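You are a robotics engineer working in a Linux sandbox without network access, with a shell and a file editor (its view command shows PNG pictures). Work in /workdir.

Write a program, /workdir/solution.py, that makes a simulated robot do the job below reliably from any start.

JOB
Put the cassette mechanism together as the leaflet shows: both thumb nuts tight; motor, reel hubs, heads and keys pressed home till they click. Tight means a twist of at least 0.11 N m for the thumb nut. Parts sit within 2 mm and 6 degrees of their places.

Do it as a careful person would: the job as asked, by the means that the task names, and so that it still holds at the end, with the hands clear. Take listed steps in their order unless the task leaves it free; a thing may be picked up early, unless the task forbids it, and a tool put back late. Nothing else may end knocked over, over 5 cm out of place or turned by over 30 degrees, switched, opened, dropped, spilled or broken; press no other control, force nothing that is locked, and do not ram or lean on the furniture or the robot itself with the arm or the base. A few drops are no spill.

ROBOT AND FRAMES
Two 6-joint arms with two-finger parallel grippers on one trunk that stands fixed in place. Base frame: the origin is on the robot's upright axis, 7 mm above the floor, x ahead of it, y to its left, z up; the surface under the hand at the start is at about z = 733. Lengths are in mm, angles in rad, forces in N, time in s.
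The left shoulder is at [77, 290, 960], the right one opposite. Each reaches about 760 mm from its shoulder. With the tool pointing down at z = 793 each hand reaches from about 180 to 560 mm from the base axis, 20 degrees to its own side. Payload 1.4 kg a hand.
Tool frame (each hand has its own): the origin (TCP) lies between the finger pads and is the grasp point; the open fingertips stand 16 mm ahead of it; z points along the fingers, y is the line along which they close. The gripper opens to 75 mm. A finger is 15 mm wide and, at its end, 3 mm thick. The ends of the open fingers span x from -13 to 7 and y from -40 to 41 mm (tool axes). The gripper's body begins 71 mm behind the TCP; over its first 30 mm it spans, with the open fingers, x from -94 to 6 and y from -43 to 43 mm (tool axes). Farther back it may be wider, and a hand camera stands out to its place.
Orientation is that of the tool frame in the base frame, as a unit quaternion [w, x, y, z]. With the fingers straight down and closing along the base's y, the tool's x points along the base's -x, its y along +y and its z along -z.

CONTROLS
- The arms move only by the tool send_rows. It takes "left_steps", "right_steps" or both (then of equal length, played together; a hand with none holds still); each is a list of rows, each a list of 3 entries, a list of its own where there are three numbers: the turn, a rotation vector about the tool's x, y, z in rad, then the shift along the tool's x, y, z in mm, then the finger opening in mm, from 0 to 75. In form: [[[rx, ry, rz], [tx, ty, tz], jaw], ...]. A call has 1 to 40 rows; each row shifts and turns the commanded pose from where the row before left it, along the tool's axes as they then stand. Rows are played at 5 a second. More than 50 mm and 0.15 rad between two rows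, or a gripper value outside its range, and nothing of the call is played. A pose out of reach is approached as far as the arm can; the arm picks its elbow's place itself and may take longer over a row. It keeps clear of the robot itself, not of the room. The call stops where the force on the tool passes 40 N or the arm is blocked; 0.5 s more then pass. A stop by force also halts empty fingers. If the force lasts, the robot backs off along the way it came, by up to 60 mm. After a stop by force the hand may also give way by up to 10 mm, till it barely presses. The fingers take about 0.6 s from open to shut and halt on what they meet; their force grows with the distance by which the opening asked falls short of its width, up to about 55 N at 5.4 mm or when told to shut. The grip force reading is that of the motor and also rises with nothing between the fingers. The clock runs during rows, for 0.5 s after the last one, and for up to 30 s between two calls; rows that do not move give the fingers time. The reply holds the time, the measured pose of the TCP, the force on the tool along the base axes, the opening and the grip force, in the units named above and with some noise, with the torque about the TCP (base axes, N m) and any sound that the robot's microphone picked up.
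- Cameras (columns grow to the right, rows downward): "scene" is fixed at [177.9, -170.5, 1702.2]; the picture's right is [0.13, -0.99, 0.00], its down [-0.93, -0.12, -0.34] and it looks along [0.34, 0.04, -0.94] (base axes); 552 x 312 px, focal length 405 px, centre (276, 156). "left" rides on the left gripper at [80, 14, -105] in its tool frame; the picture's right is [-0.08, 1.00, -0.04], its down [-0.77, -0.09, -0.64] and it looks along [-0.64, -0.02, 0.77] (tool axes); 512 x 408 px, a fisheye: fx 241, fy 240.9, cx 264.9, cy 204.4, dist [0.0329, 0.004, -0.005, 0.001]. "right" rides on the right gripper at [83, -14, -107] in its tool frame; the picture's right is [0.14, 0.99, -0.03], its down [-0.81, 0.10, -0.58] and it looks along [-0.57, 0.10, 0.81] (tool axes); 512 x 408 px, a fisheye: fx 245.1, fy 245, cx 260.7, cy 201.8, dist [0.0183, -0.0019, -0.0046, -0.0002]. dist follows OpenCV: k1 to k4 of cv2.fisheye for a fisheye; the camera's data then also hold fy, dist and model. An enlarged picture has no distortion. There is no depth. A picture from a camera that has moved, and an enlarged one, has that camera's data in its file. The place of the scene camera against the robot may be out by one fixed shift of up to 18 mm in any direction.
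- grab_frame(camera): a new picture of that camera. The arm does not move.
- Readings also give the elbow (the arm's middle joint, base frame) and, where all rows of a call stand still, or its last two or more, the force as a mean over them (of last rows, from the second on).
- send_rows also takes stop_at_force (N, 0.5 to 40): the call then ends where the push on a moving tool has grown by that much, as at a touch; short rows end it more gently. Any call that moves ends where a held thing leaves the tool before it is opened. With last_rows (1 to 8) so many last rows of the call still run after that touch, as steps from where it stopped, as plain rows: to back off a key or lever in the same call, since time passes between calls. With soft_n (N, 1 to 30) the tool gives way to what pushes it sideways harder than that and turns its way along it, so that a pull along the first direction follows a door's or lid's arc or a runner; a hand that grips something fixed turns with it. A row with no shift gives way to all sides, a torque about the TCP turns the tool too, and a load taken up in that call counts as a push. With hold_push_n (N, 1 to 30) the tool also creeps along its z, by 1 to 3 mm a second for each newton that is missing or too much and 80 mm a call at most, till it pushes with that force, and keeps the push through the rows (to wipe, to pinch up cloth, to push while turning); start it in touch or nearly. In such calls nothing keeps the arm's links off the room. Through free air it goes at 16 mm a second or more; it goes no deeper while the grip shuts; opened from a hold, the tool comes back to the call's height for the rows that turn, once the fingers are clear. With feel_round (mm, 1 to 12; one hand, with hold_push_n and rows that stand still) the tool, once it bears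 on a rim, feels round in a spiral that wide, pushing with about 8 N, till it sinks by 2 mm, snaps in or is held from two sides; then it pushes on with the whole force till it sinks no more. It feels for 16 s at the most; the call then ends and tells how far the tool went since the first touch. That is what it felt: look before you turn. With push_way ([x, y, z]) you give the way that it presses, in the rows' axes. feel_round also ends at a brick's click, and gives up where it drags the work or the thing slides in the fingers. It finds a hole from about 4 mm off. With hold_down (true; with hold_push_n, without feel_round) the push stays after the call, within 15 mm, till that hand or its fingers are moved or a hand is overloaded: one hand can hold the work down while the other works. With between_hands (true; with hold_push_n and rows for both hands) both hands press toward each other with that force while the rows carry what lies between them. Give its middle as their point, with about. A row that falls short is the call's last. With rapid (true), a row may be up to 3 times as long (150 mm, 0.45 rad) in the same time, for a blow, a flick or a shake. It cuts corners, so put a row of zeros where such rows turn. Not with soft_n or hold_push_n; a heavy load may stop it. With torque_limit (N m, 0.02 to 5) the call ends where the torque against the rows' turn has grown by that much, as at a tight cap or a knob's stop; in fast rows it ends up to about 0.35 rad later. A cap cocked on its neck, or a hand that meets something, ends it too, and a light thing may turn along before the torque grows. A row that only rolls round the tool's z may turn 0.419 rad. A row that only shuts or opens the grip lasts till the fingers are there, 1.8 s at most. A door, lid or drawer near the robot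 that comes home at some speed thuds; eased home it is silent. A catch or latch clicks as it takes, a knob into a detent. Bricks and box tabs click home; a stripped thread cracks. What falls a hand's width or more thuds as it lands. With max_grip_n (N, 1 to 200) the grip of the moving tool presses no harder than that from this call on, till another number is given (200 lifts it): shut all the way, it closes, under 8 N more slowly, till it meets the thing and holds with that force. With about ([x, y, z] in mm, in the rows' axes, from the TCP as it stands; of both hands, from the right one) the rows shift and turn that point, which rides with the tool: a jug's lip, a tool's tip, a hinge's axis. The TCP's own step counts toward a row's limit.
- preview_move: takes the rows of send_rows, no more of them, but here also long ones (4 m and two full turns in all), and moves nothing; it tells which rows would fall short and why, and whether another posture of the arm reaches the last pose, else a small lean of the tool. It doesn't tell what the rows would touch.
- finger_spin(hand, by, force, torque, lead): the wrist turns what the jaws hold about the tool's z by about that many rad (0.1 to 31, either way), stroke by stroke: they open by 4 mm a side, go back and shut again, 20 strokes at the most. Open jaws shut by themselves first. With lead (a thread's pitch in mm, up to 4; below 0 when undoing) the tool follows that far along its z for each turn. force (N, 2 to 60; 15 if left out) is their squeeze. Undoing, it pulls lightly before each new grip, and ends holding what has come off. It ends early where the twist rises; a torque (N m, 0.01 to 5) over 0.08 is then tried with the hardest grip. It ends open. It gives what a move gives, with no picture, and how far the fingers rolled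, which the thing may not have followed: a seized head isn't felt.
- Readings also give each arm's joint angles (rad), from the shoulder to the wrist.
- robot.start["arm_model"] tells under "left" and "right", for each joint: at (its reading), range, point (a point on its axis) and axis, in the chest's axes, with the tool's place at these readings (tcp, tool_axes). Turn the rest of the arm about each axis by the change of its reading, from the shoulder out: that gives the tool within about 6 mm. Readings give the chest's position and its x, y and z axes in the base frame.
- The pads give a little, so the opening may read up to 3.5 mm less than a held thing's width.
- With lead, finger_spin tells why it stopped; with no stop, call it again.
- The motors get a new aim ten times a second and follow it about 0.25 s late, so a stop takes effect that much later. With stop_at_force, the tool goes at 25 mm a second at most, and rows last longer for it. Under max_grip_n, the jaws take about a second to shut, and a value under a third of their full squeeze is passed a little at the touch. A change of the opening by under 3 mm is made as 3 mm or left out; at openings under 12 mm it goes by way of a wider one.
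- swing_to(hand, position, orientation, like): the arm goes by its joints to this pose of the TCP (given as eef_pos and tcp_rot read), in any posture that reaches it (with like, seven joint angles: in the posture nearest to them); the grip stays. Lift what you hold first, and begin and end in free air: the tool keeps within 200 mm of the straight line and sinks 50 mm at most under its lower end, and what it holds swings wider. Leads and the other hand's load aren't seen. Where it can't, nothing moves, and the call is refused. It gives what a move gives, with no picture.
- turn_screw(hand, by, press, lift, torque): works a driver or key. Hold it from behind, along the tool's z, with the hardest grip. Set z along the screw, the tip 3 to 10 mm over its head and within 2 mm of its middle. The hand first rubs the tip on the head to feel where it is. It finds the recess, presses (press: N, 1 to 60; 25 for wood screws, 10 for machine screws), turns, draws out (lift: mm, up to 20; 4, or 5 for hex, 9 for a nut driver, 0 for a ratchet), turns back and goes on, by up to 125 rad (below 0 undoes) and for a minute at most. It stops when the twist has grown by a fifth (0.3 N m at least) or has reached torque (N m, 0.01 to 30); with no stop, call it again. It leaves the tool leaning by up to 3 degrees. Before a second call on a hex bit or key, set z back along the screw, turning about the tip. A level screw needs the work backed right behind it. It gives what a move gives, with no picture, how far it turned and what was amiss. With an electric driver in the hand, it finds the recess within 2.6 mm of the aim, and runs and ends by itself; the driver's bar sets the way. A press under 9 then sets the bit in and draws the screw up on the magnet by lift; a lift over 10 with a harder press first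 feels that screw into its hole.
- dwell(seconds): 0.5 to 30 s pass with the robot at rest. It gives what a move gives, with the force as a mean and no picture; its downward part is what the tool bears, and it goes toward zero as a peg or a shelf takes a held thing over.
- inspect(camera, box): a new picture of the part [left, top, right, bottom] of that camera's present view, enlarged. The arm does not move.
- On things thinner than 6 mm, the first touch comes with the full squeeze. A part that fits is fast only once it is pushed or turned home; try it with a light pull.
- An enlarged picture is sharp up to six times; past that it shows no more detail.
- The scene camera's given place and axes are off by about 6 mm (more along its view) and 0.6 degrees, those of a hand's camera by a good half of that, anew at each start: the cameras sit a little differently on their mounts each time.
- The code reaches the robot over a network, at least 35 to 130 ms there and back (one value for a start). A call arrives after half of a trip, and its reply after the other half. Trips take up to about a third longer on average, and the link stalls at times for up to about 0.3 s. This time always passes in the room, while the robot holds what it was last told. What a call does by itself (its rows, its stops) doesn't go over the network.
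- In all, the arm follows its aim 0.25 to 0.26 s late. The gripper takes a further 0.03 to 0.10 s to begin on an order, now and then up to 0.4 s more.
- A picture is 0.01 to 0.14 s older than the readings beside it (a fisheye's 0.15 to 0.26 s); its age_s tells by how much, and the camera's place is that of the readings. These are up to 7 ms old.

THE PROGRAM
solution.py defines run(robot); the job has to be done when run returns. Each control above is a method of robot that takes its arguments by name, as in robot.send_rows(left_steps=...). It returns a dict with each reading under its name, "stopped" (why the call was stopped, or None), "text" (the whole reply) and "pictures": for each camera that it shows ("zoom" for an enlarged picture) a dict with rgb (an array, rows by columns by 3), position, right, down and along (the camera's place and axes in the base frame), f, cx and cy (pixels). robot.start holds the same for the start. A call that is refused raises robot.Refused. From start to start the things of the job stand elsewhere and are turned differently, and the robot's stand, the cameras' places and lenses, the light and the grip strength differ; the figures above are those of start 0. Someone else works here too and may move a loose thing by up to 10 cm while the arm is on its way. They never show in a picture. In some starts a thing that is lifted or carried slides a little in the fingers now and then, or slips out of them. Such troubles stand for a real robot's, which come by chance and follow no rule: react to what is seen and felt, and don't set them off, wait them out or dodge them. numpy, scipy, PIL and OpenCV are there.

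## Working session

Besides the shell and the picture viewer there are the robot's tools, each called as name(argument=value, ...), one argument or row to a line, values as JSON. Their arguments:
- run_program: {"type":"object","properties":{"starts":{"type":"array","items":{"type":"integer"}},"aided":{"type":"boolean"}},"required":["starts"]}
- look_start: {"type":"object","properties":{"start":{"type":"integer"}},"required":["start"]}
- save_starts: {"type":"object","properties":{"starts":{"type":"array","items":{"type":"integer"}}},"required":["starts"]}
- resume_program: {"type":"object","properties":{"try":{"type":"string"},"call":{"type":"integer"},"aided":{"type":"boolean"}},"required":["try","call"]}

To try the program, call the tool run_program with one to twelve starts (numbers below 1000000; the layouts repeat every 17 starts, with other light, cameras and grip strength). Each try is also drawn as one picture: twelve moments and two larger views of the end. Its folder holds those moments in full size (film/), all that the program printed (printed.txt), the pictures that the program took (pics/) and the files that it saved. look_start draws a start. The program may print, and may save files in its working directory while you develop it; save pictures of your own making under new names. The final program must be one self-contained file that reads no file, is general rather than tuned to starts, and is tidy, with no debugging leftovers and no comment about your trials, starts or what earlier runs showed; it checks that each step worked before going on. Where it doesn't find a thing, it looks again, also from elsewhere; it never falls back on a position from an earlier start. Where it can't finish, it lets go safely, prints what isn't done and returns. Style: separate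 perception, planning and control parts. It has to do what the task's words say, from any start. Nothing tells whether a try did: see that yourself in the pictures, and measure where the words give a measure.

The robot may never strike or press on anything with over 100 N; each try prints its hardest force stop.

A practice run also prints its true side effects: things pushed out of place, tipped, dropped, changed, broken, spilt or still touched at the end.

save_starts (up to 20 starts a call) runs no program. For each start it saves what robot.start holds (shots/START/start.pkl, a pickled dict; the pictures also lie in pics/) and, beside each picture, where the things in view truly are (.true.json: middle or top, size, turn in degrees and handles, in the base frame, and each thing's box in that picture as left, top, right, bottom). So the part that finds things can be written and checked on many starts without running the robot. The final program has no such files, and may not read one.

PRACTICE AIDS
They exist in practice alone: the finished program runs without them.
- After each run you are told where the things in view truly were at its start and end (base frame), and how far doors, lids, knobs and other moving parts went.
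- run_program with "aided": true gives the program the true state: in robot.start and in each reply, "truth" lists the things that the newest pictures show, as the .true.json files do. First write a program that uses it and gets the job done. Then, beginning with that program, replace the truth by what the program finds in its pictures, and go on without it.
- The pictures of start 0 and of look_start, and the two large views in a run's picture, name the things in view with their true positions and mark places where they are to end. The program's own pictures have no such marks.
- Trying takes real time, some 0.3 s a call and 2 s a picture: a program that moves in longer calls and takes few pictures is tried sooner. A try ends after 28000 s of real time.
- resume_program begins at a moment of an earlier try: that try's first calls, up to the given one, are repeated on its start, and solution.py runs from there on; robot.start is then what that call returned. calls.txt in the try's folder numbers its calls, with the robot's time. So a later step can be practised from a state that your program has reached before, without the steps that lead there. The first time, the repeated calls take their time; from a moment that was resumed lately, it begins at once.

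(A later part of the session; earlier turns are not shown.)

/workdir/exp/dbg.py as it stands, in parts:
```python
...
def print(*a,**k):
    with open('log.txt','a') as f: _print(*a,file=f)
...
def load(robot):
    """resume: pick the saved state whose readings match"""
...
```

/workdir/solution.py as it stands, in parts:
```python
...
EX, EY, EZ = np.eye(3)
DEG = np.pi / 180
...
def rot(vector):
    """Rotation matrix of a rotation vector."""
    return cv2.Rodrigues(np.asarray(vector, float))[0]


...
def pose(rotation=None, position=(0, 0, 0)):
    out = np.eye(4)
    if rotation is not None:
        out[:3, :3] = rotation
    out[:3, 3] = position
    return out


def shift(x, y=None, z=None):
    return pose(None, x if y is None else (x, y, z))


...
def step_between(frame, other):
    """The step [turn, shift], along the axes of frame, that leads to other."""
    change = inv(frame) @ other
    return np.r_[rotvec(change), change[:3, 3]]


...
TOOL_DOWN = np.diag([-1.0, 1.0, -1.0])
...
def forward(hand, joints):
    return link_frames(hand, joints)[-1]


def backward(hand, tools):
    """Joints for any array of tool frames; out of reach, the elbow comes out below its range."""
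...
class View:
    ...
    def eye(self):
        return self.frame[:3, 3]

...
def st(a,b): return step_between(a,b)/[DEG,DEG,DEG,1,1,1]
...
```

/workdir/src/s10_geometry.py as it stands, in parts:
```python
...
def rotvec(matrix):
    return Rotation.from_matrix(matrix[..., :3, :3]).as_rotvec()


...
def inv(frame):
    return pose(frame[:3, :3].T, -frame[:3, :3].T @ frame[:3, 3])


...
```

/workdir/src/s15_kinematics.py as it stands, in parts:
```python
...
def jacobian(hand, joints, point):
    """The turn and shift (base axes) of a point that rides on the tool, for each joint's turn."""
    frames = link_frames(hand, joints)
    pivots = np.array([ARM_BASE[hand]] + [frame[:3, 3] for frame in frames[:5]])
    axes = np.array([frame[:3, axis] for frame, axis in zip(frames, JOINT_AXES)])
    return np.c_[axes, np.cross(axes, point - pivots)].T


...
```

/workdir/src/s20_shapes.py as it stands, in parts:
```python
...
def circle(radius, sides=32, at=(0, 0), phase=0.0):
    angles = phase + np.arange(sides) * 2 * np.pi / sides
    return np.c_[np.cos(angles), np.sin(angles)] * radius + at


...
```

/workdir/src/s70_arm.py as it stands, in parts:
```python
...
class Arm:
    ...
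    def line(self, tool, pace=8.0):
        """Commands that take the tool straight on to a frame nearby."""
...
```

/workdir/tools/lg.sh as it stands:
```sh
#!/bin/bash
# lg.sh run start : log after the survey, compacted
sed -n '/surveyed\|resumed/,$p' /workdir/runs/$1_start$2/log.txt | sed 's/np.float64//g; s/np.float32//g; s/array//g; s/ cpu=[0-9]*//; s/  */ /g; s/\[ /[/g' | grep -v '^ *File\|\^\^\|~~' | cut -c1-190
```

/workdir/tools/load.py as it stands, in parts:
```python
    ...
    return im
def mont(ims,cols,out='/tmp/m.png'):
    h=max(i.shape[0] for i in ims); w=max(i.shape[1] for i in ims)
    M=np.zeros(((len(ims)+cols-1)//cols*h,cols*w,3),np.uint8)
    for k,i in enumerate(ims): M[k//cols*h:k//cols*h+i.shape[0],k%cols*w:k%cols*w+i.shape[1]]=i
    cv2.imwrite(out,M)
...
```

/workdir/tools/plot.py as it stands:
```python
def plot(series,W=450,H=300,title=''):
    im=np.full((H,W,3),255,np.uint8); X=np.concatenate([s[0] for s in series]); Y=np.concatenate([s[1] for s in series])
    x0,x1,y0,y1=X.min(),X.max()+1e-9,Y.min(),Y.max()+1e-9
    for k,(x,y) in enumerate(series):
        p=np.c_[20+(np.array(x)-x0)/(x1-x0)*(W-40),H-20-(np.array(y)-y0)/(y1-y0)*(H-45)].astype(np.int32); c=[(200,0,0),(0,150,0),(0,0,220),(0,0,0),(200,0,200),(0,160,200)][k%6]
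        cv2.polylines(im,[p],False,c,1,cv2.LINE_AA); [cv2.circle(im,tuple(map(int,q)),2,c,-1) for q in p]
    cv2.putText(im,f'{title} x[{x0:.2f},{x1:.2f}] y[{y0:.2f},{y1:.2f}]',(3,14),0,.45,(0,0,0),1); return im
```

```bash
cd /workdir && tools/lg.sh 016 12 | head -90
```

```text
#115 t=231 surveyed; missing Counter({'deck plate': 1})
 #116 REPLY None ['head pan, tilt: [-0.215, 1.107]']
#116 t=247 PLAN reel gear [520.26 101.36 755.29] ('left', (10.2), (20.2), 'cost', (3.0), 'tilt', 20, None)
 #117 REPLY None ['head pan, tilt: [-0.215, 1.107]']
 #118 REPLY None ['head pan, tilt: [-0.215, 1.107]']
#119 t=254 lying 0.87 moved(tool) [0.77 -0.08 1.7 ] turn [0.21 0.11 -0.08] w 20.0
 #120 REPLY None ['head pan, tilt: [-0.215, 1.107]']
#121 t=257 lying 0.84 moved(tool) [0.01 0.51 0.6 ] turn [0.04 -0.03 -0.01] w 20.0
 #122 REPLY None ['head pan, tilt: [-0.215, 1.107]']
#123 t=260 lying 0.86 moved(tool) [0.25 -0.53 -0.35] turn [0.04 0.03 -0.01] w 20.0
 #124 REPLY None ['head pan, tilt: [-0.215, 1.107]']
#125 t=262 lying 0.87 moved(tool) [-0.16 -0.17 0.13] turn [-0.03 -0.04 0.01] w 20.0
 #126 REPLY None ['head pan, tilt: [-0.215, 1.107]']
 #127 REPLY None ['head pan, tilt: [-0.215, 1.107]']
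#128 t=266 held 0.84 moved(tool) [-1.47 0.17 -1.7 ] turn [0.01 -0.06 -0. ] w 8.9
 #129 REPLY None ['head pan, tilt: [-0.215, 1.107]']
 #130 REPLY None ['head pan, tilt: [-0.215, 1.107]']
#131 t=272 held 0.85 moved(tool) [0.02 -0.02 0.03] turn [0.02 0.08 -0.01] w 8.9
#132 t=272 seat 0.72 chassis moved [-0.05 0.19 -0. -0.03 0.28 0.47] OFF(cam az) [2.17 -0.5 29.84] [0.19 0.37 0.11]
 #133 REPLY None ['head pan, tilt: [-0.215, 1.107]']
#134 t=275 held 0.85 moved(tool) [-0.02 0. -0.01] turn [0.02 -0.18 -0.01] w 8.9
#135 t=275 seat 0.72 chassis moved [-0.01 -0.1 -0.02 0.14 -0.05 0.02] OFF(cam az) [1.94 -0.15 22.83] [0.04 0.38 -0.16]
 #136 REPLY None ['head pan, tilt: [-0.215, 1.107]']
#137 t=278 held 0.83 moved(tool) [0. -0. 0.] turn [-0.01 0.01 0. ] w 8.9
#138 t=278 seat 0.73 chassis moved [0.03 0.09 0.05 -0.16 0.03 -0.1 ] OFF(cam az) [0.12 -1.48 28.44] [-0.1 0.06 0.14]
 #139 REPLY None ['head pan, tilt: [-0.215, 1.107]']
#140 t=281 held 0.84 moved(tool) [0. 0. -0.] turn [0. -0.01 -0. ] w 8.9
#141 t=281 seat 0.72 chassis moved [-0.03 -0.01 -0.12 -0.18 -1.12 -0. ] OFF(cam az) [0.43 -1.98 28.34] [0.09 -0.03 0.14]
 #142 REPLY None ['head pan, tilt: [-0.215, 1.107]']
#143 t=284 held 0.85 moved(tool) [0. 0. -0.] turn [0.01 0.01 -0. ] w 8.9
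#144 t=284 seat 0.72 chassis moved [-0. 0.07 0.14 0.14 1.2 0.1 ] OFF(cam az) [0.11 1.32 26.31] [-0.04 0.12 -0.24]
 #145 REPLY None ['head pan, tilt: [-0.215, 1.107]']
#146 t=287 held 0.85 moved(tool) [0.01 0. -0.04] turn [-0.02 0.17 0.01] w 8.9
#147 t=287 seat 0.73 chassis moved [-0.05 0.03 -0.03 0.04 0.18 -0.11] OFF(cam az) [-0.76 0.01 26.56] [0.19 0.15 -0.09]
 #148 REPLY None ['head pan, tilt: [-0.215, 1.107]']
#148 t=289 sink by 6.3 left [0.51 -0.95 5.86] F [1.9 -2.2 2.7]
 #149 REPLY None ['head pan, tilt: [-0.215, 1.107]']
 #150 REPLY None ['head pan, tilt: [-0.215, 1.107]']
#151 t=292 held 0.85 moved(tool) [0.02 0. -0.02] turn [0.01 0.03 -0. ] w 8.9
#152 t=292 seat 0.72 chassis moved [0.03 -0.15 0.11 -0.03 -0.52 0.27] OFF(cam az) [1.7 -0.16 26.43] [-0.1 0.29 0.02]
 #153 REPLY None ['head pan, tilt: [-0.215, 1.107]']
#154 t=295 held 0.84 moved(tool) [-0.01 -0. 0.01] turn [-0. 0. 0.] w 8.9
#155 t=295 seat 0.72 chassis moved [0.01 0.07 -0.08 -0.06 0.07 -0.23] OFF(cam az) [-1.45 -1.23 29.15] [0.15 -0.43 0.11]
 #156 REPLY None ['head pan, tilt: [-0.215, 1.107]']
#157 t=298 held 0.85 moved(tool) [0. 0. -0.01] turn [-0. -0.01 0. ] w 8.9
#158 t=298 seat 0.72 chassis moved [0.01 -0. -0.1 0.03 0.03 -0.08] OFF(cam az) [0.07 -0.31 28.63] [0.06 0.12 -0.03]
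 #159 REPLY None ['head pan, tilt: [-0.215, 1.107]']
#159 t=300 sink by 8.4 left [-1.47 1.41 -5.6 ] F [-4.9 4.4 -0.5]
 #160 REPLY None ['head pan, tilt: [-0.215, 1.107]']
#160 t=303 sink by 18.7 left [-0.38 1.61 5.87] F [5.7 -5.6 1.9]
#161 t=303 held 0.84 moved(tool) [-0.03 -0. 0.03] turn [-0.01 -0.03 0. ] w 8.9
#162 t=303 seat 0.73 chassis moved [0.02 -0.17 0.17 0.34 0.62 0.26] OFF(cam az) [1.6 0.07 1.61] [0.04 0.03 0.16]
 #163 REPLY None ['head pan, tilt: [-0.215, 1.107]']
 #164 REPLY None ['head pan, tilt: [-0.215, 1.107]']
 #165 REPLY None ['head pan, tilt: [-0.215, 1.107]']
#165 t=307 PLAN reel gear [437.63 226.17 747.35] ('left', (10.2), (20.2), 'cost', (3.3), 'tilt', 30, None)
 #166 REPLY None ['head pan, tilt: [-0.215, 1.107]']
 #167 REPLY None ['head pan, tilt: [-0.215, 1.107]']
#168 t=313 lying 0.8 moved(tool) [2.67 -0.18 1.73] turn [0.24 -0.44 -0.14] w 19.9
 #169 REPLY None ['head pan, tilt: [-0.215, 1.107]']
#170 t=316 lying 0.77 moved(tool) [0.22 0.14 0.14] turn [-0.07 -0. 0.04] w 19.9
 #171 REPLY None ['head pan, tilt: [-0.215, 1.107]']
 #172 REPLY None ['head pan, tilt: [-0.215, 1.107]']
#173 t=319 held 0.8 moved(tool) [0.24 0.19 -0.79] turn [-0.06 0.22 0.03] w 8.3
 #174 REPLY None ['head pan, tilt: [-0.215, 1.107]']
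 #175 REPLY None ['head pan, tilt: [-0.215, 1.107]']
#176 t=326 held 0.81 moved(tool) [0.07 0.01 -0.1 ] turn [0. 0.03 -0. ] w 8.3
#177 t=326 seat 0.72 chassis moved [0.27 -0.02 0.13 0.17 -0.04 0.22] OFF(cam az) [1.75 0.56 33.74] [0.3 0.3 -0.13]
 #178 REPLY None ['head pan, tilt: [-0.215, 1.107]']
#179 t=328 held 0.83 moved(tool) [0.01 0. -0.01] turn [-0.01 0.07 0. ] w 8.3
#180 t=328 seat 0.74 chassis moved [-0.15 0.02 -0.11 0.1 -0.02 0.62] OFF(cam az) [1.95 0.34 24.17] [-0.01 0.05 0.22]
 #181 REPLY None ['head pan, tilt: [-0.215, 1.107]']
#182 t=331 held 0.8 moved(tool) [-0.01 -0. 0. ] turn [0.03 -0.01 -0.02] w 8.3
#183 t=331 seat 0.73 chassis moved [0.11 -0.01 0.12 0.18 -0.03 -0.42] OFF(cam az) [-0.52 0.28 30.87] [-0.21 0.06 -0.32]
 #184 REPLY None ['head pan, tilt: [-0.215, 1.107]']
#184 t=334 sink by 10.6 left [2.79 -2.16 5.85] F [-0.2 -0.3 1.4]
 #185 REPLY None ['head pan, tilt: [-0.215, 1.107]']
 #186 REPLY None ['head pan, tilt: [-0.215, 1.107]']
#187 t=337 held 0.81 moved(tool) [0. -0.01 -0.03] turn [0.01 0.2 -0.01] w 8.3
#188 t=337 seat 0.74 chassis moved [0.02 -0.01 0.03 0.11 0.12 0.26] OFF(cam az) [-1.15 -0.6 27.22] [0.12 0.02 -0.14]
 #189 REPLY None ['head pan, tilt: [-0.215, 1.107]']
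#190 t=340 held 0.81 moved(tool) [-0. 0. 0.] turn [-0. 0. 0.] w 8.3
#191 t=340 seat 0.74 chassis moved [-0.04 -0. -0.06 -0.08 -0.21 -0.08] OFF(cam az) [0.53 -0.52 26.2 ] [0.32 0.22 0.03]
 #192 REPLY None ['head pan, tilt: [-0.215, 1.107]']
#192 t=341 sink by 6.0 left [2.51 -2.82 5.78] F [1.1 -1.1 2.2]
 #193 REPLY None ['head pan, tilt: [-0.215, 1.107]']
 #194 REPLY None ['head pan, tilt: [-0.215, 1.107]']
#195 t=345 held 0.81 moved(tool) [0.01 -0. -0.01] turn [0. 0.01 -0. ] w 8.3
#196 t=345 seat 0.74 chassis moved [0.02 0.08 0.02 0.13 0.16 -0.02] OFF(cam az) [-0.5 0.9 28.01] [0.04 -0.04 0.25]
 #197 REPLY None ['head pan, tilt: [-0.215, 1.107]']
```

```bash
cd /workdir && python3 exp/k1.py 2>&1 | tail -8; sed -n 1,40p src/s50_looking.py; cat tools/mk.sh; grep -l "tiny" runs/*/printed.txt | head -3 | xargs -I{} sh -c 'echo {}; head -c 1200 {}'
```

```text
0 [-17447.64    -33.13] 407.181 lag 0.10409440602733216 0.15195727324274835 torque -58.643 410.013
1 [9699.76  105.69] 519.178 lag 0.36220666422104564 0.29563236327715237 torque 88.595 520.993
2 [-31380.01    -15.57] 1114.032 lag 0.20609073428078908 0.4007840015125715 torque -545.477 994.735
3 [21828.79    18.24] 866.306 lag 0.26979117393297386 0.36052275349376567 torque 311.391 853.204
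4 [-1179.8      6.76] 136.905 lag 0.264660191513955 0.15705354106825925 torque -9.586 135.777
5 [-1827.34    -4.54] 122.821 lag 0.2009888758956774 0.18707326935686713 torque -12.243 121.75
# =====================================================================================
# PERCEPTION: taking pictures; finding the fingers, the board and the chassis
# =====================================================================================


def camera_frame(picture):
    left, _, right = np.linalg.svd(np.c_[picture["right"], picture["down"], picture["along"]])
    return pose(left @ right, picture["position"])


def fisheye_pixels(lens, points):
    """Where points in the camera's frame lie in its plain picture."""
    x, y, z = np.moveaxis(points, -1, 0)
    aside = np.hypot(x, y) + 1e-9
    angle = np.arctan2(aside, z)
    spread = angle * np.polyval(np.r_[lens["dist"][::-1], 1], np.minimum(angle, 1.5) ** 2) / aside
    return np.stack([lens["cx"] + lens["f"] * spread * x, lens["cy"] + lens["fy"] * spread * y], -1)


class Camera:
    """A hand's camera."""

    BODY = Model([loft(oblong(100, 110, (-44, 0)), -101, -58, "black", style="hidden")])

    def __init__(self, robot, arm):
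        self.robot, self.arm = robot, arm
        self.lens = robot.start["pictures"][arm.hand]

    @property
    def frame(self):
        return self.arm.tool @ self.arm.calibration.mount(self.arm.hand)

    def whole(self):
        return self.robot.grab_frame(camera=self.arm.hand)["pictures"][self.arm.hand]

    def view(self, point, radius):
        """An enlarged view of what lies within radius of a point."""
        frame = self.frame
        local = apply(inv(frame), point)
        size = np.array(self.lens["rgb"].shape[1::-1])
#!/bin/bash
cd /workdir; cat src/s*.py "$@" > solution.py; python3 -m py_compile solution.py; date
```

```bash
cd /workdir && cat > exp/e10.py <<'EOF'
import pickle
def read_tool(reply, hand):
    w, x, y, z = reply[f"{hand}_tcp_rot"]
    return pose(Rotation.from_quat([x, y, z, w]).as_matrix(), reply[f"{hand}_eef_pos"])
class B:
    def __init__(s,robot,h):
        s.robot=robot; s.h=h; s.r=robot.start; s.cmd=backward(h,read_tool(s.r,h)); s.log=[]; s.jaw=30
    def play(s,Q,tag,**k):
        rows=[]
        for q in Q:
            for n in itertools.count(1):
                F=forward(s.h,np.linspace(s.cmd,q,n+1)); st=np.array([step_between(a,b) for a,b in zip(F,F[1:])])
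                if np.linalg.norm(st[:,:3],axis=1).max()<.145 and np.linalg.norm(st[:,3:],axis=1).max()<45: break
            rows+=[[a[:3].tolist(),a[3:].tolist(),s.jaw] for a in st]; s.cmd=np.array(q)
        for i in range(0,len(rows),40): s.r=s.robot.send_rows(**{s.h+'_steps':rows[i:i+40]},**k)
        s.note(tag,Q)
    def note(s,tag,Q=()):
        r=s.r;h=s.h
        s.log.append(dict(tag=tag,Q=np.array(Q),cmd=s.cmd.copy(),q=backward(h,read_tool(r,h)),ja=r[h+'_joint angles'],F=r[h+'_contact_force'],M=r[h+'_wrist_torque'],t=r['time'],stopped=r['stopped'],pos=r[h+'_eef_pos'],rot=r[h+'_tcp_rot'],text=r['text']))
    def dwell(s,t,tag): s.r=s.robot.dwell(seconds=t); s.note(tag)
def run(robot):
    h='right'; b=B(robot,h); rng=np.random.default_rng(0)
    tool=lambda p,yaw,tilt: pose(rot(yaw*EZ)@rot(-tilt*EY)@TOOL_DOWN,p)
    LAG=DEG*np.array([0.13,0.42,0.25,0.2,0.27,0.23])
    T0=tool([520,-200,860.],.3,.4); J=lambda T: backward(h,T); q0=J(T0)
    b.play([q0]*3,'go')
    for k in range(4): b.dwell(.5 if k<2 else 5,'dwell')
    for k in range(4): b.play([q0],'still')
    for k in range(8): b.play([J(shift(0,0,z)@T0) for z in (12,12,0,0,0)],'fast')
    for k in range(3): b.dwell(1,'dwell2')
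    for k in range(8): b.play([J(shift(0,0,z)@T0) for z in (12,12,10,8,6,4,2,0,0,0)],'slow')
    for name,per in (('dith1',1),('dith2',2)):
        for k in range(8):
            far=q0+rng.normal(0,1,6)*DEG
            b.play([far,far]+[q0+LAG*a*(-1)**i for i,a in enumerate(np.linspace(1.6,.4,10)) for _ in range(per)]+[q0],name)
    for k in range(6):
        for j in range(24): b.play([q0+np.eye(6)[k]*DEG*.15*(np.abs((j+7)%24-12)-6)*-1],f'tri{k}')
    for k in range(16):
        q=J(tool(rng.uniform([380,-350,850],[560,0,900]),rng.uniform(-.5,1),rng.uniform(.3,.7)))
        b.play([q]*3,'big'); b.play([q+LAG*a*(-1)**i for i,a in enumerate(np.linspace(1.6,.4,10))]+[q],'bigd')
    pickle.dump(b.log,open('log.pkl','wb'))
EOF
cat src/s10*.py src/s15*.py exp/e10.py > solution.py
```

```text
(no output)
```

run_program(
  starts=[4,12],
  aided=true,
)

```text
start 4: the program ran to its end; ended at 312 s after 220 calls; force stops 0; side effects: none; picture: runs/017_start4/film.png
truly, at the start (base frame, mm): flywheel middle [455.0, 347.0, 746.0], turned -111.0 degrees; idler gear middle [528.0, 337.0, 737.0], turned 86.0 degrees; cam gear middle [496.0, 148.0, 746.0], turned -112.0 degrees; reel gear middle [537.0, 28.0, 746.0], turned 172.0 degrees; reel gear middle [344.0, 332.0, 746.0], turned 49.0 degrees; deck plate middle [303.0, 221.0, 754.0], turned 86.0 degrees; pinch roller middle [340.0, -228.0, 745.0], turned -15.0 degrees; drive motor middle [237.0, 112.0, 749.0], turned -72.0 degrees; thumb nut middle [390.0, 126.0, 745.0], turned 115.0 degrees; reel hub middle [531.0, -220.0, 747.0], turned 93.0 degrees; thumb nut middle [337.0, -98.0, 745.0], turned -107.0 degrees; reel hub middle [467.0, -259.0, 747.0], turned 68.0 degrees; play head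 middle [601.0, -189.0, 736.0], turned -134.0 degrees; erase head middle [322.0, 43.0, 744.0], turned -167.0 degrees; record key cap middle [490.0, -177.0, 746.0], turned 133.0 degrees; wind key cap middle [334.0, -160.0, 746.0], turned 166.0 degrees
truly, at the end (base frame, mm): flywheel middle [455.0, 347.0, 746.0], turned -111.0 degrees; idler gear middle [528.0, 337.0, 737.0], turned 86.0 degrees; cam gear middle [496.0, 148.0, 746.0], turned -112.0 degrees; reel gear middle [537.0, 28.0, 746.0], turned 172.0 degrees; reel gear middle [344.0, 332.0, 746.0], turned 49.0 degrees; deck plate middle [303.0, 221.0, 754.0], turned 86.0 degrees; pinch roller middle [340.0, -228.0, 745.0], turned -15.0 degrees; drive motor middle [237.0, 112.0, 749.0], turned -72.0 degrees; thumb nut middle [390.0, 126.0, 745.0], turned 115.0 degrees; reel hub middle [531.0, -220.0, 747.0], turned 93.0 degrees; thumb nut middle [337.0, -98.0, 745.0], turned -107.0 degrees; reel hub middle [467.0, -259.0, 747.0], turned 68.0 degrees; play head middle [601.0, -189.0, 736.0], turned -134.0 degrees; erase head middle [322.0, 43.0, 744.0], turned -167.0 degrees; record key cap middle [490.0, -177.0, 746.0], turned 133.0 degrees; wind key cap middle [334.0, -160.0, 746.0], turned 166.0 degrees

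start 12: the program ran to its end; ended at 323 s after 220 calls; force stops 0; side effects: none; picture: runs/017_start12/film.png
truly, at the start (base frame, mm): flywheel middle [263.0, -13.0, 758.0], turned 39.0 degrees; idler gear middle [280.0, -84.0, 758.0], turned -42.0 degrees; cam gear middle [524.0, 163.0, 758.0], turned -130.0 degrees; reel gear middle [522.0, 102.0, 758.0], turned -143.0 degrees; reel gear middle [438.0, 227.0, 749.0], turned -44.0 degrees; deck plate middle [324.0, 87.0, 765.0], turned 85.0 degrees; drive motor middle [261.0, -208.0, 765.0], turned 81.0 degrees; thumb nut middle [489.0, -3.0, 757.0], turned 175.0 degrees; reel hub middle [460.0, -320.0, 758.0], turned -19.0 degrees; thumb nut middle [473.0, -508.0, 749.0], turned 65.0 degrees; reel hub middle [513.0, -401.0, 750.0], turned -56.0 degrees; play head middle [253.0, -493.0, 749.0], turned -167.0 degrees; erase head middle [290.0, -489.0, 748.0], turned -168.0 degrees; record key cap middle [308.0, -161.0, 758.0], turned 66.0 degrees; wind key cap middle [499.0, -322.0, 758.0], turned 161.0 degrees; play key cap middle [285.0, -277.0, 758.0], turned 156.0 degrees
truly, at the end (base frame, mm): flywheel middle [263.0, -13.0, 758.0], turned 39.0 degrees; idler gear middle [280.0, -84.0, 758.0], turned -42.0 degrees; cam gear middle [524.0, 163.0, 758.0], turned -130.0 degrees; reel gear middle [522.0, 102.0, 758.0], turned -143.0 degrees; reel gear middle [438.0, 227.0, 749.0], turned -44.0 degrees; deck plate middle [324.0, 87.0, 765.0], turned 85.0 degrees; pinch roller middle [533.0, -239.0, 748.0], turned -125.0 degrees; drive motor middle [261.0, -208.0, 765.0], turned 81.0 degrees; thumb nut middle [489.0, -3.0, 757.0], turned 175.0 degrees; reel hub middle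 [460.0, -320.0, 758.0], turned -19.0 degrees; thumb nut middle [473.0, -508.0, 749.0], turned 65.0 degrees; reel hub middle [513.0, -401.0, 750.0], turned -56.0 degrees; play head middle [253.0, -493.0, 749.0], turned -167.0 degrees; erase head middle [290.0, -489.0, 748.0], turned -168.0 degrees; record key cap middle [308.0, -161.0, 758.0], turned 66.0 degrees; wind key cap middle [499.0, -322.0, 758.0], turned 161.0 degrees
```

```bash
cd /workdir && cat > /tmp/a.py <<'EOF'
import pickle,sys
exec(open('src/s10_geometry.py').read()+open('src/s15_kinematics.py').read())
np.set_printoptions(precision=2,suppress=True,linewidth=200)
L=pickle.load(open(sys.argv[1]+'/log.pkl','rb'))
for e in L:
    if e['tag'] in sys.argv[2].split(','):
        d=forward('right',e['q'])[:3,3]-forward('right',e['cmd'])[:3,3]
        print(e['tag'],round(e['t'],1),' '.join('%.2f'%x for x in (e['q']-e['cmd'])/DEG),'|',' '.join('%.1f'%x for x in d))
EOF
python3 /tmp/a.py runs/017_start4 go,dwell,still,fast,dwell2,slow,dith1,dith2; python3 - <<'EOF'
import pickle
L=pickle.load(open('/workdir/runs/017_start4/log.pkl','rb')); print(L[3]['text'],L[3]['pos'],L[3]['rot'],L[3]['ja'])
EOF
```

```text
go 2.6 0.04 -0.48 0.30 0.14 0.31 -0.08 | -1.2 -0.9 2.1
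dwell 3.6 0.04 -0.48 0.30 0.14 0.31 -0.08 | -1.2 -0.9 2.1
dwell 4.7 0.04 -0.48 0.30 0.14 0.31 -0.08 | -1.2 -0.9 2.1
dwell 10.2 0.04 -0.48 0.30 0.14 0.31 -0.08 | -1.2 -0.9 2.1
dwell 15.8 0.04 -0.48 0.30 0.14 0.31 -0.08 | -1.2 -0.9 2.1
still 16.6 0.04 -0.48 0.30 0.14 0.31 -0.08 | -1.2 -0.9 2.1
still 17.3 0.04 -0.48 0.30 0.14 0.31 -0.08 | -1.2 -0.9 2.1
still 18.1 0.04 -0.48 0.30 0.14 0.31 -0.08 | -1.2 -0.9 2.1
still 18.9 0.04 -0.48 0.30 0.14 0.31 -0.08 | -1.2 -0.9 2.1
fast 20.4 0.07 -0.47 -0.26 0.21 0.34 -0.07 | 1.4 -0.2 4.8
fast 22.0 0.00 -0.45 -0.17 0.10 0.21 -0.11 | 1.4 -0.4 4.3
fast 23.5 -0.12 -0.33 -0.18 0.24 0.17 -0.10 | 0.9 -1.4 3.3
fast 25.1 0.04 -0.45 -0.07 -0.00 0.22 -0.07 | 1.2 -0.1 3.9
fast 26.7 -0.05 -0.38 -0.17 0.13 0.20 -0.05 | 1.2 -0.8 3.7
fast 28.2 0.00 -0.43 0.03 0.13 0.20 -0.10 | 0.2 -0.6 3.1
fast 29.8 0.00 -0.33 -0.24 0.16 0.20 -0.11 | 1.3 -0.4 3.7
fast 31.4 -0.03 -0.30 -0.25 0.27 0.21 -0.02 | 0.9 -0.7 3.4
dwell2 32.9 -0.03 -0.30 -0.25 0.27 0.21 -0.02 | 0.9 -0.7 3.4
dwell2 34.5 -0.03 -0.30 -0.25 0.27 0.21 -0.02 | 0.9 -0.7 3.4
dwell2 36.0 -0.03 -0.30 -0.25 0.27 0.21 -0.02 | 0.9 -0.7 3.4
slow 38.6 -0.05 -0.47 -0.05 0.24 0.20 -0.04 | 0.3 -1.0 3.7
slow 41.2 0.00 -0.45 -0.03 0.32 0.32 -0.01 | -0.2 -1.0 3.4
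slow 43.7 0.01 -0.46 -0.06 0.36 0.33 0.00 | -0.2 -0.9 3.6
slow 46.3 0.04 -0.51 0.16 0.30 0.33 0.02 | -1.1 -0.9 2.9
slow 48.9 0.01 -0.56 0.18 0.34 0.32 0.00 | -1.2 -1.1 3.2
slow 51.5 0.04 -0.68 0.20 0.32 0.34 0.02 | -1.1 -0.9 4.0
slow 54.0 0.05 -0.69 0.10 0.43 0.34 0.03 | -1.0 -0.8 4.5
slow 56.6 0.03 -0.73 0.13 0.43 0.33 0.01 | -1.1 -1.0 4.6
dith1 59.8 0.02 -0.47 0.29 0.34 -0.05 -0.04 | -2.2 -0.2 1.9
dith1 62.9 0.17 -0.61 0.63 0.14 -0.01 -0.01 | -3.2 0.8 1.4
dith1 66.1 0.02 -0.61 0.43 0.12 -0.03 -0.03 | -1.8 -0.1 2.5
dith1 69.2 0.03 -0.59 0.81 -0.07 -0.18 -0.12 | -3.2 0.0 0.5
dith1 72.4 0.05 -0.57 0.74 0.10 -0.32 -0.19 | -3.6 0.4 0.6
dith1 75.6 -0.02 -0.68 0.45 0.27 -0.15 0.06 | -2.4 -0.2 2.8
dith1 78.8 -0.06 -0.52 0.59 0.08 -0.17 0.03 | -2.6 -0.5 1.0
dith1 81.9 0.11 -0.51 0.66 0.01 -0.04 -0.06 | -2.9 0.4 0.6
dith2 87.1 0.13 -0.56 0.60 0.00 -0.00 0.06 | -2.5 0.6 1.3
dith2 92.3 0.12 -0.64 0.70 -0.03 0.02 0.17 | -2.8 0.5 1.4
dith2 97.4 0.09 -0.68 0.68 0.16 -0.05 -0.09 | -3.3 0.1 1.7
dith2 102.6 0.11 -0.59 0.79 -0.05 -0.15 -0.05 | -3.3 0.6 0.6
dith2 107.8 0.28 -0.49 0.66 0.10 0.02 0.09 | -3.6 1.6 0.4
dith2 113.0 0.15 -0.68 0.85 -0.14 -0.10 0.11 | -3.2 1.0 1.1
dith2 118.1 0.15 -0.64 0.85 0.06 -0.09 0.23 | -4.1 0.8 0.6
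dith2 123.4 0.10 -0.57 0.88 -0.05 -0.14 0.06 | -3.8 0.5 -0.0
time: 10.2
left_eef_pos: [324.8, 223.4, 955.2]
left_tcp_rot: [0.0, 0.0, 1.0, -0.005]
left_contact_force: [-0.1, -0.3, 1.0]
left_mean force: [0.13, -0.12, -0.02]
left_wrist_torque: [0.01, 0.01, -0.01]
left_gripper_width: 75.0
left_finger_force: 0.0
left_joint angles: [0.237, 0.178, 0.0, 1.73, 1.23, 1.56, 0.239]
left_elbow: [125.2, 284.0, 1220.1]
right_eef_pos: [518.8, -200.9, 862.1]
right_tcp_rot: [0.197, -0.147, 0.969, 0.027]
right_contact_force: [-2.5, -0.6, 0.4]
right_mean force: [-2.09, -0.53, -0.07]
right_wrist_torque: [-0.05, 0.0, 0.01]
right_gripper_width: 30.3
right_finger_force: 0.1
right_joint angles: [0.209, 0.628, 0.0, 1.475, 0.639, 1.539, -0.086]
right_elbow: [231.0, -263.0, 1173.9]
chest position: [-0.0, -0.0, 960.0]
chest axes: [[1.0, 0.0, 0.0], [0.0, 1.0, 0.0], [0.0, 0.0, 1.0]] [518.8, -200.9, 862.1] [0.197, -0.147, 0.969, 0.027] [0.209, 0.628, 0.0, 1.475, 0.639, 1.539, -0.086]
```

```bash
cd /workdir && cat tools/plot.py; cat > /tmp/b.py <<'EOF'
import pickle,sys
exec(open('src/s10_geometry.py').read()+open('src/s15_kinematics.py').read())
H=130
rows=[]
for run in sys.argv[1:]:
    L=pickle.load(open(run+'/log.pkl','rb'))
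    D=np.array([(e['q']-e['cmd'])/DEG for e in L]); C=np.array([(e['cmd']-L[0]['cmd'])/DEG for e in L])
    W=len(L)*4; im=np.full((H*6,W,3),255,np.uint8)
    for k in range(6):
        y=lambda v:int(H*k+H/2-np.clip(v,-1.55,1.55)*40)
        for g in (-1,0,1): cv2.line(im,(0,y(g)),(W,y(g)),(210,210,210) if g else (150,150,150))
        for i,e in enumerate(L):
            if i and e['tag']!=L[i-1]['tag'] and 'big' not in e['tag']: cv2.line(im,(4*i-2,0),(4*i-2,6*H),(200,200,200)); cv2.putText(im,e['tag'],(4*i,10),0,.3,(0,0,0))
            if 'tri' in e['tag']:
                cv2.circle(im,(4*i,y(C[i,k])),1,(0,160,0),-1); cv2.circle(im,(4*i,y(C[i,k]+D[i,k])),1,(255,0,0),-1)
            cv2.circle(im,(4*i,y(D[i,k])),2,(0,0,255) if e['tag']!='bigd' else (0,0,0),-1)
    rows.append(im)
cv2.imwrite('/tmp/m.png',np.hstack(rows))
EOF
python3 /tmp/b.py runs/017_start4 runs/017_start12
```

```text
def plot(series,W=450,H=300,title=''):
    im=np.full((H,W,3),255,np.uint8); X=np.concatenate([s[0] for s in series]); Y=np.concatenate([s[1] for s in series])
    x0,x1,y0,y1=X.min(),X.max()+1e-9,Y.min(),Y.max()+1e-9
    for k,(x,y) in enumerate(series):
        p=np.c_[20+(np.array(x)-x0)/(x1-x0)*(W-40),H-20-(np.array(y)-y0)/(y1-y0)*(H-45)].astype(np.int32); c=[(200,0,0),(0,150,0),(0,0,220),(0,0,0),(200,0,200),(0,160,200)][k%6]
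        cv2.polylines(im,[p],False,c,1,cv2.LINE_AA); [cv2.circle(im,tuple(map(int,q)),2,c,-1) for q in p]
    cv2.putText(im,f'{title} x[{x0:.2f},{x1:.2f}] y[{y0:.2f},{y1:.2f}]',(3,14),0,.45,(0,0,0),1); return im
```

View /tmp/m.png

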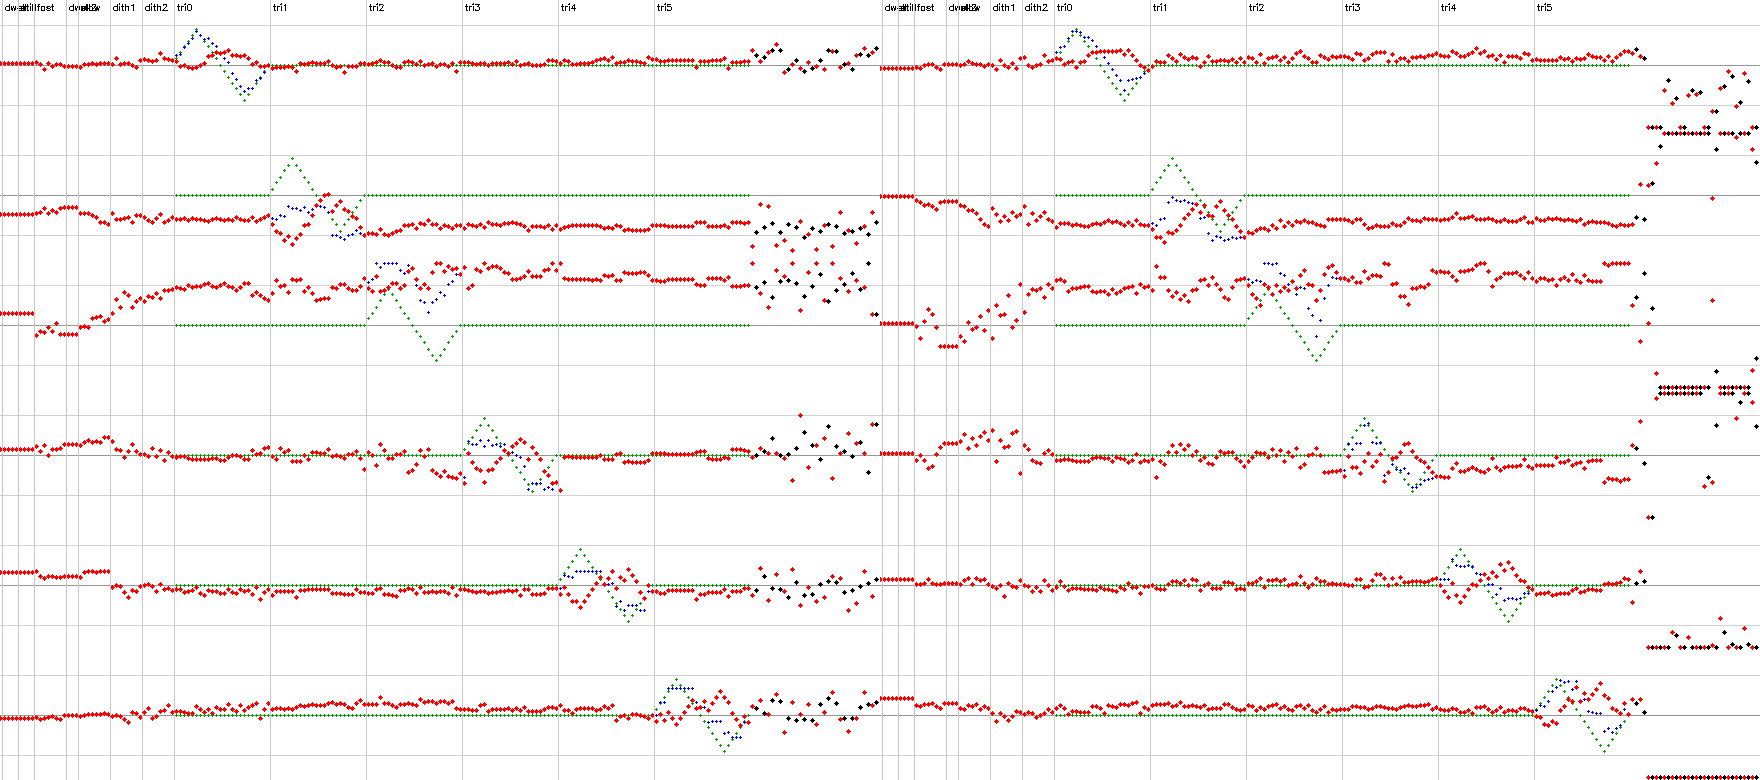

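```bash
cd /workdir && cat > /tmp/c.py <<'EOF'
import pickle,sys
exec(open('src/s10_geometry.py').read()+open('src/s15_kinematics.py').read()+open('tools/plot.py').read())
np.set_printoptions(precision=3,suppress=True,linewidth=200)
rows=[]
for run in sys.argv[1:]:
    L=pickle.load(open(run+'/log.pkl','rb'))
    JA=np.array([np.delete(e['ja'],2) for e in L]); Q=np.array([e['q'] for e in L])
    print('ja-q',np.median(JA-Q,0),np.std(JA-Q,0)/DEG, np.std(JA+Q,0)/DEG)
    for i,e in enumerate(L):
        if e['stopped'] : print(i,e['stopped'][:150],e['cmd']); 
    P=np.array([np.array(e['pos'])-forward('right',e['cmd'])[:3,3] for e in L])[:188]
    R=np.array([rotvec(forward('right',e['q'])@inv(forward('right',e['cmd'])))/DEG for e in L])[:188]
    F=np.array([e['F'] for e in L])[:188]
    x=np.arange(len(P))
    rows.append(np.vstack([plot([(x,A[:,k]) for k in range(3)],850,270,t) for A,t in ((P,'pos'),(R,'rot'),(F,'F'))]))
cv2.imwrite('/tmp/m.png',np.hstack(rows))
EOF
python3 /tmp/c.py runs/017_start4 runs/017_start12 | head -12
```

```text
ja-q [-0.   -0.    0.    0.    1.57  0.  ] [0.041 0.061 0.099 0.088 0.064 0.056] [11.969 11.446 15.629 10.659 12.025 24.102]
ja-q [-0.     0.     0.    -0.     1.571 -0.   ] [0.036 0.056 0.089 0.087 0.068 0.062] [11.373 10.392 14.747 10.522 11.775 23.867]
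```

View /tmp/m.png

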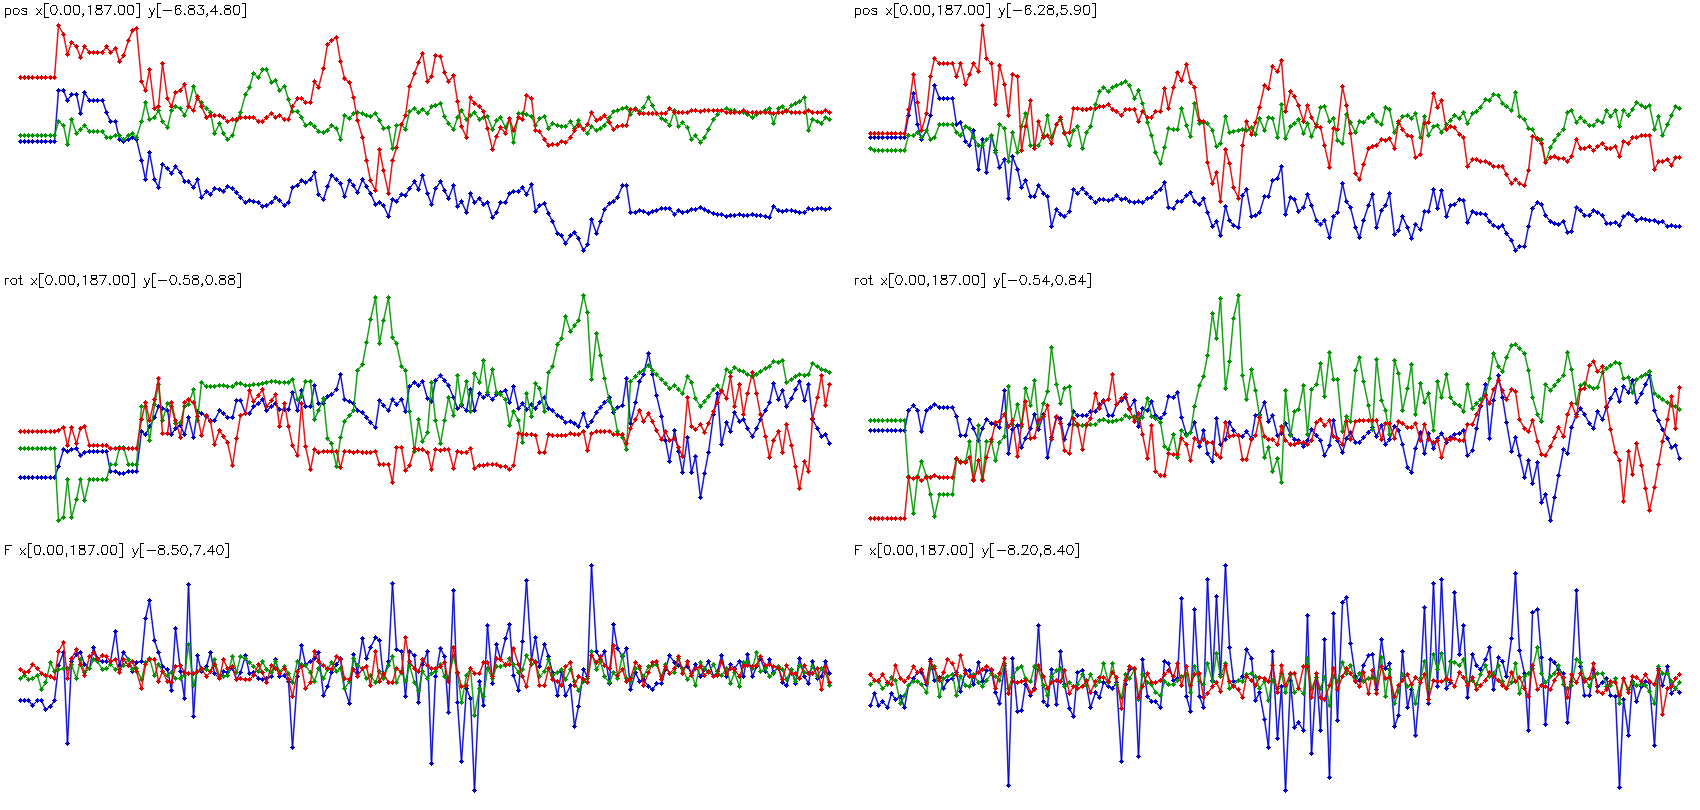

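```bash
cd /workdir && cat > /tmp/d.py <<'EOF'
import pickle,sys
exec(open('src/s10_geometry.py').read()+open('src/s15_kinematics.py').read()+open('tools/plot.py').read())
np.set_printoptions(precision=3,suppress=True,linewidth=200)
def best(e,h='right'):
    ja=np.delete(e['ja'],2)-[0,0,0,0,np.pi/2,0]
    w,x,y,z=e['rot']; T=pose(Rotation.from_quat([x,y,z,w]).as_matrix(),e['pos']); F=forward(h,ja)
    J=jacobian(h,ja,F[:3,3]); W=np.r_[[1/.002]*3,[1/.1]*3]
    r=np.r_[rotvec(T@inv(F)),T[:3,3]-F[:3,3]]
    return ja+np.linalg.lstsq(np.vstack([J*W[:,None],np.eye(6)/.001]),np.r_[r*W,np.zeros(6)],rcond=None)[0]
if __name__=='__main__':
  rows=[]
  for run in sys.argv[1:]:
    L=pickle.load(open(run+'/log.pkl','rb')); ims=[]
    for k in range(6):
        E=[e for e in L if e['tag']==f'tri{k}']; Q=np.array([best(e) for e in E])/DEG; C=np.array([e['cmd'] for e in E])/DEG; x=np.arange(len(E))
        ims.append(plot([(x,Q[:,j]-Q[0,j]) for j in range(6)]+[(x,C[:,k]-C[0,k])],550,260,f'j{k+1}'))
    rows+=[np.hstack(ims[:3]),np.hstack(ims[3:])]
    for e in L:
        odd=[l for l in e['text'].split('\n') if not l.startswith(('left_','right_','time','chest','head'))]
        if odd: print(e['tag'],e['stopped'],odd)
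  cv2.imwrite('/tmp/m.png',np.vstack(rows))
EOF
python3 /tmp/d.py runs/017_start4 runs/017_start12 | head -5 | cut -c1-500
```

```text
go None ["right joints allow a turn about the tool's z of: [2.094, -1.92]"]
still None ["right joints allow a turn about the tool's z of: [2.094, -1.92]"]
still None ["right joints allow a turn about the tool's z of: [2.094, -1.92]"]
still None ["right joints allow a turn about the tool's z of: [2.094, -1.92]"]
still None ["right joints allow a turn about the tool's z of: [2.094, -1.92]"]Traceback (most recent call last):
  File "/tmp/d.py", line 20, in <module>
    if odd: print(e['tag'],e['stopped'],odd)
            ~~~~~^^^^^^^^^^^^^^^^^^^^^^^^^^^
BrokenPipeError: [Errno 32] Broken pipe
```

View /tmp/m.png

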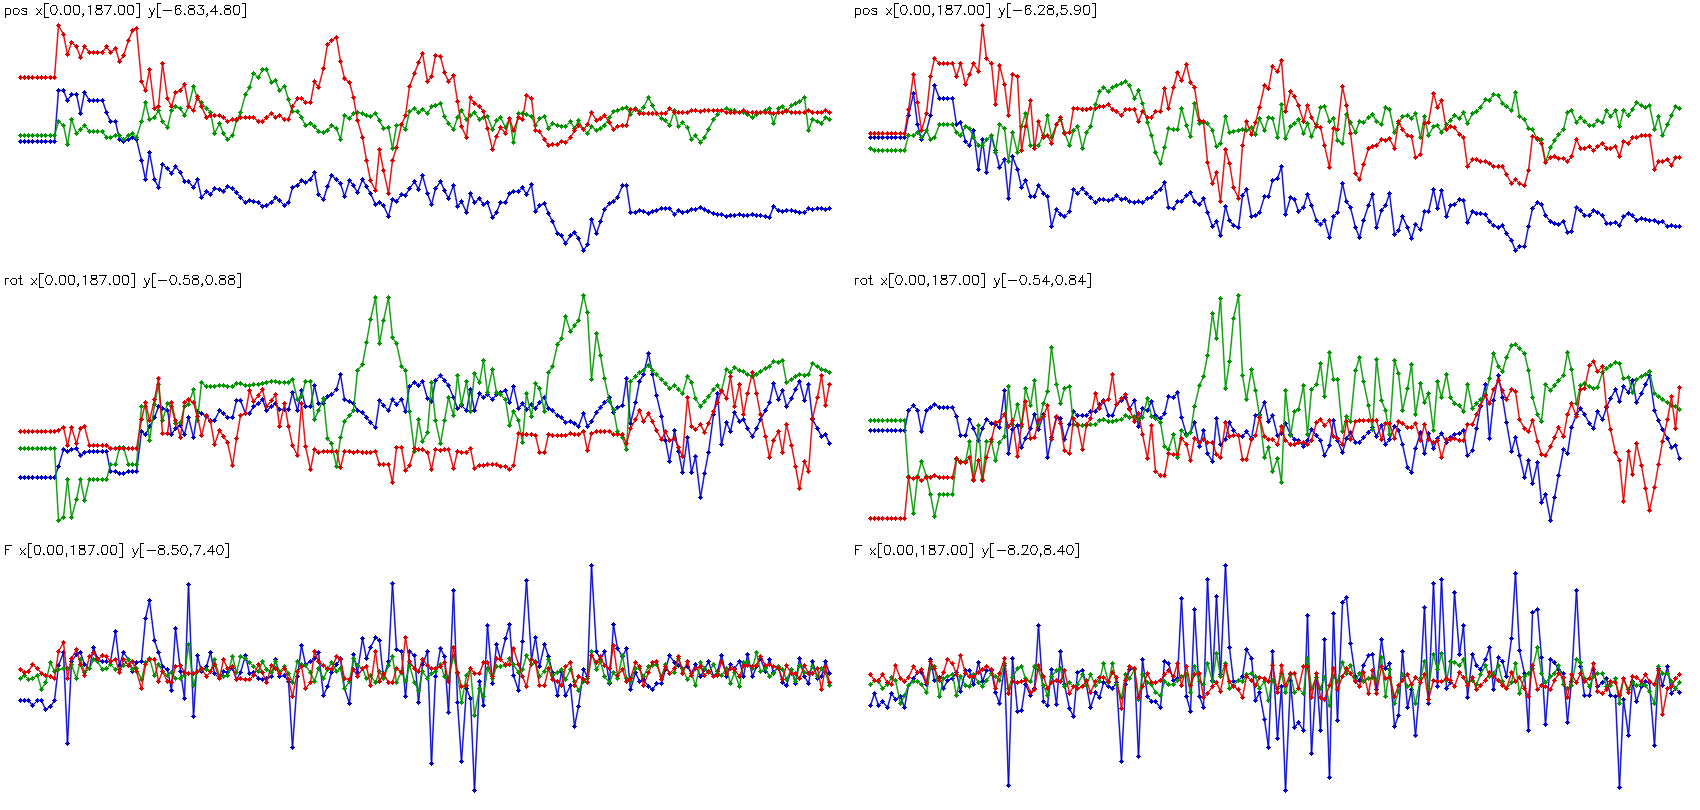

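```bash
cd /workdir && python3 /tmp/d.py runs/017_start4 runs/017_start12 > /tmp/o.txt; sed "s/\"right joints allow[^]]*\]\"//" /tmp/o.txt | grep -v '\[\]$' | cut -c1-500 | head -4
```

```text
big None ['right hand out of reach, approached as far as the arm can: row 7 (row 7: the arm would meet the other arm; short by 13.0 mm and 0.035 rad)', ]
bigd None ['right hand out of reach, approached as far as the arm can: row 2 (row 2: the arm would meet the other arm; short by 7.0 mm and 0.017 rad)', ]
```

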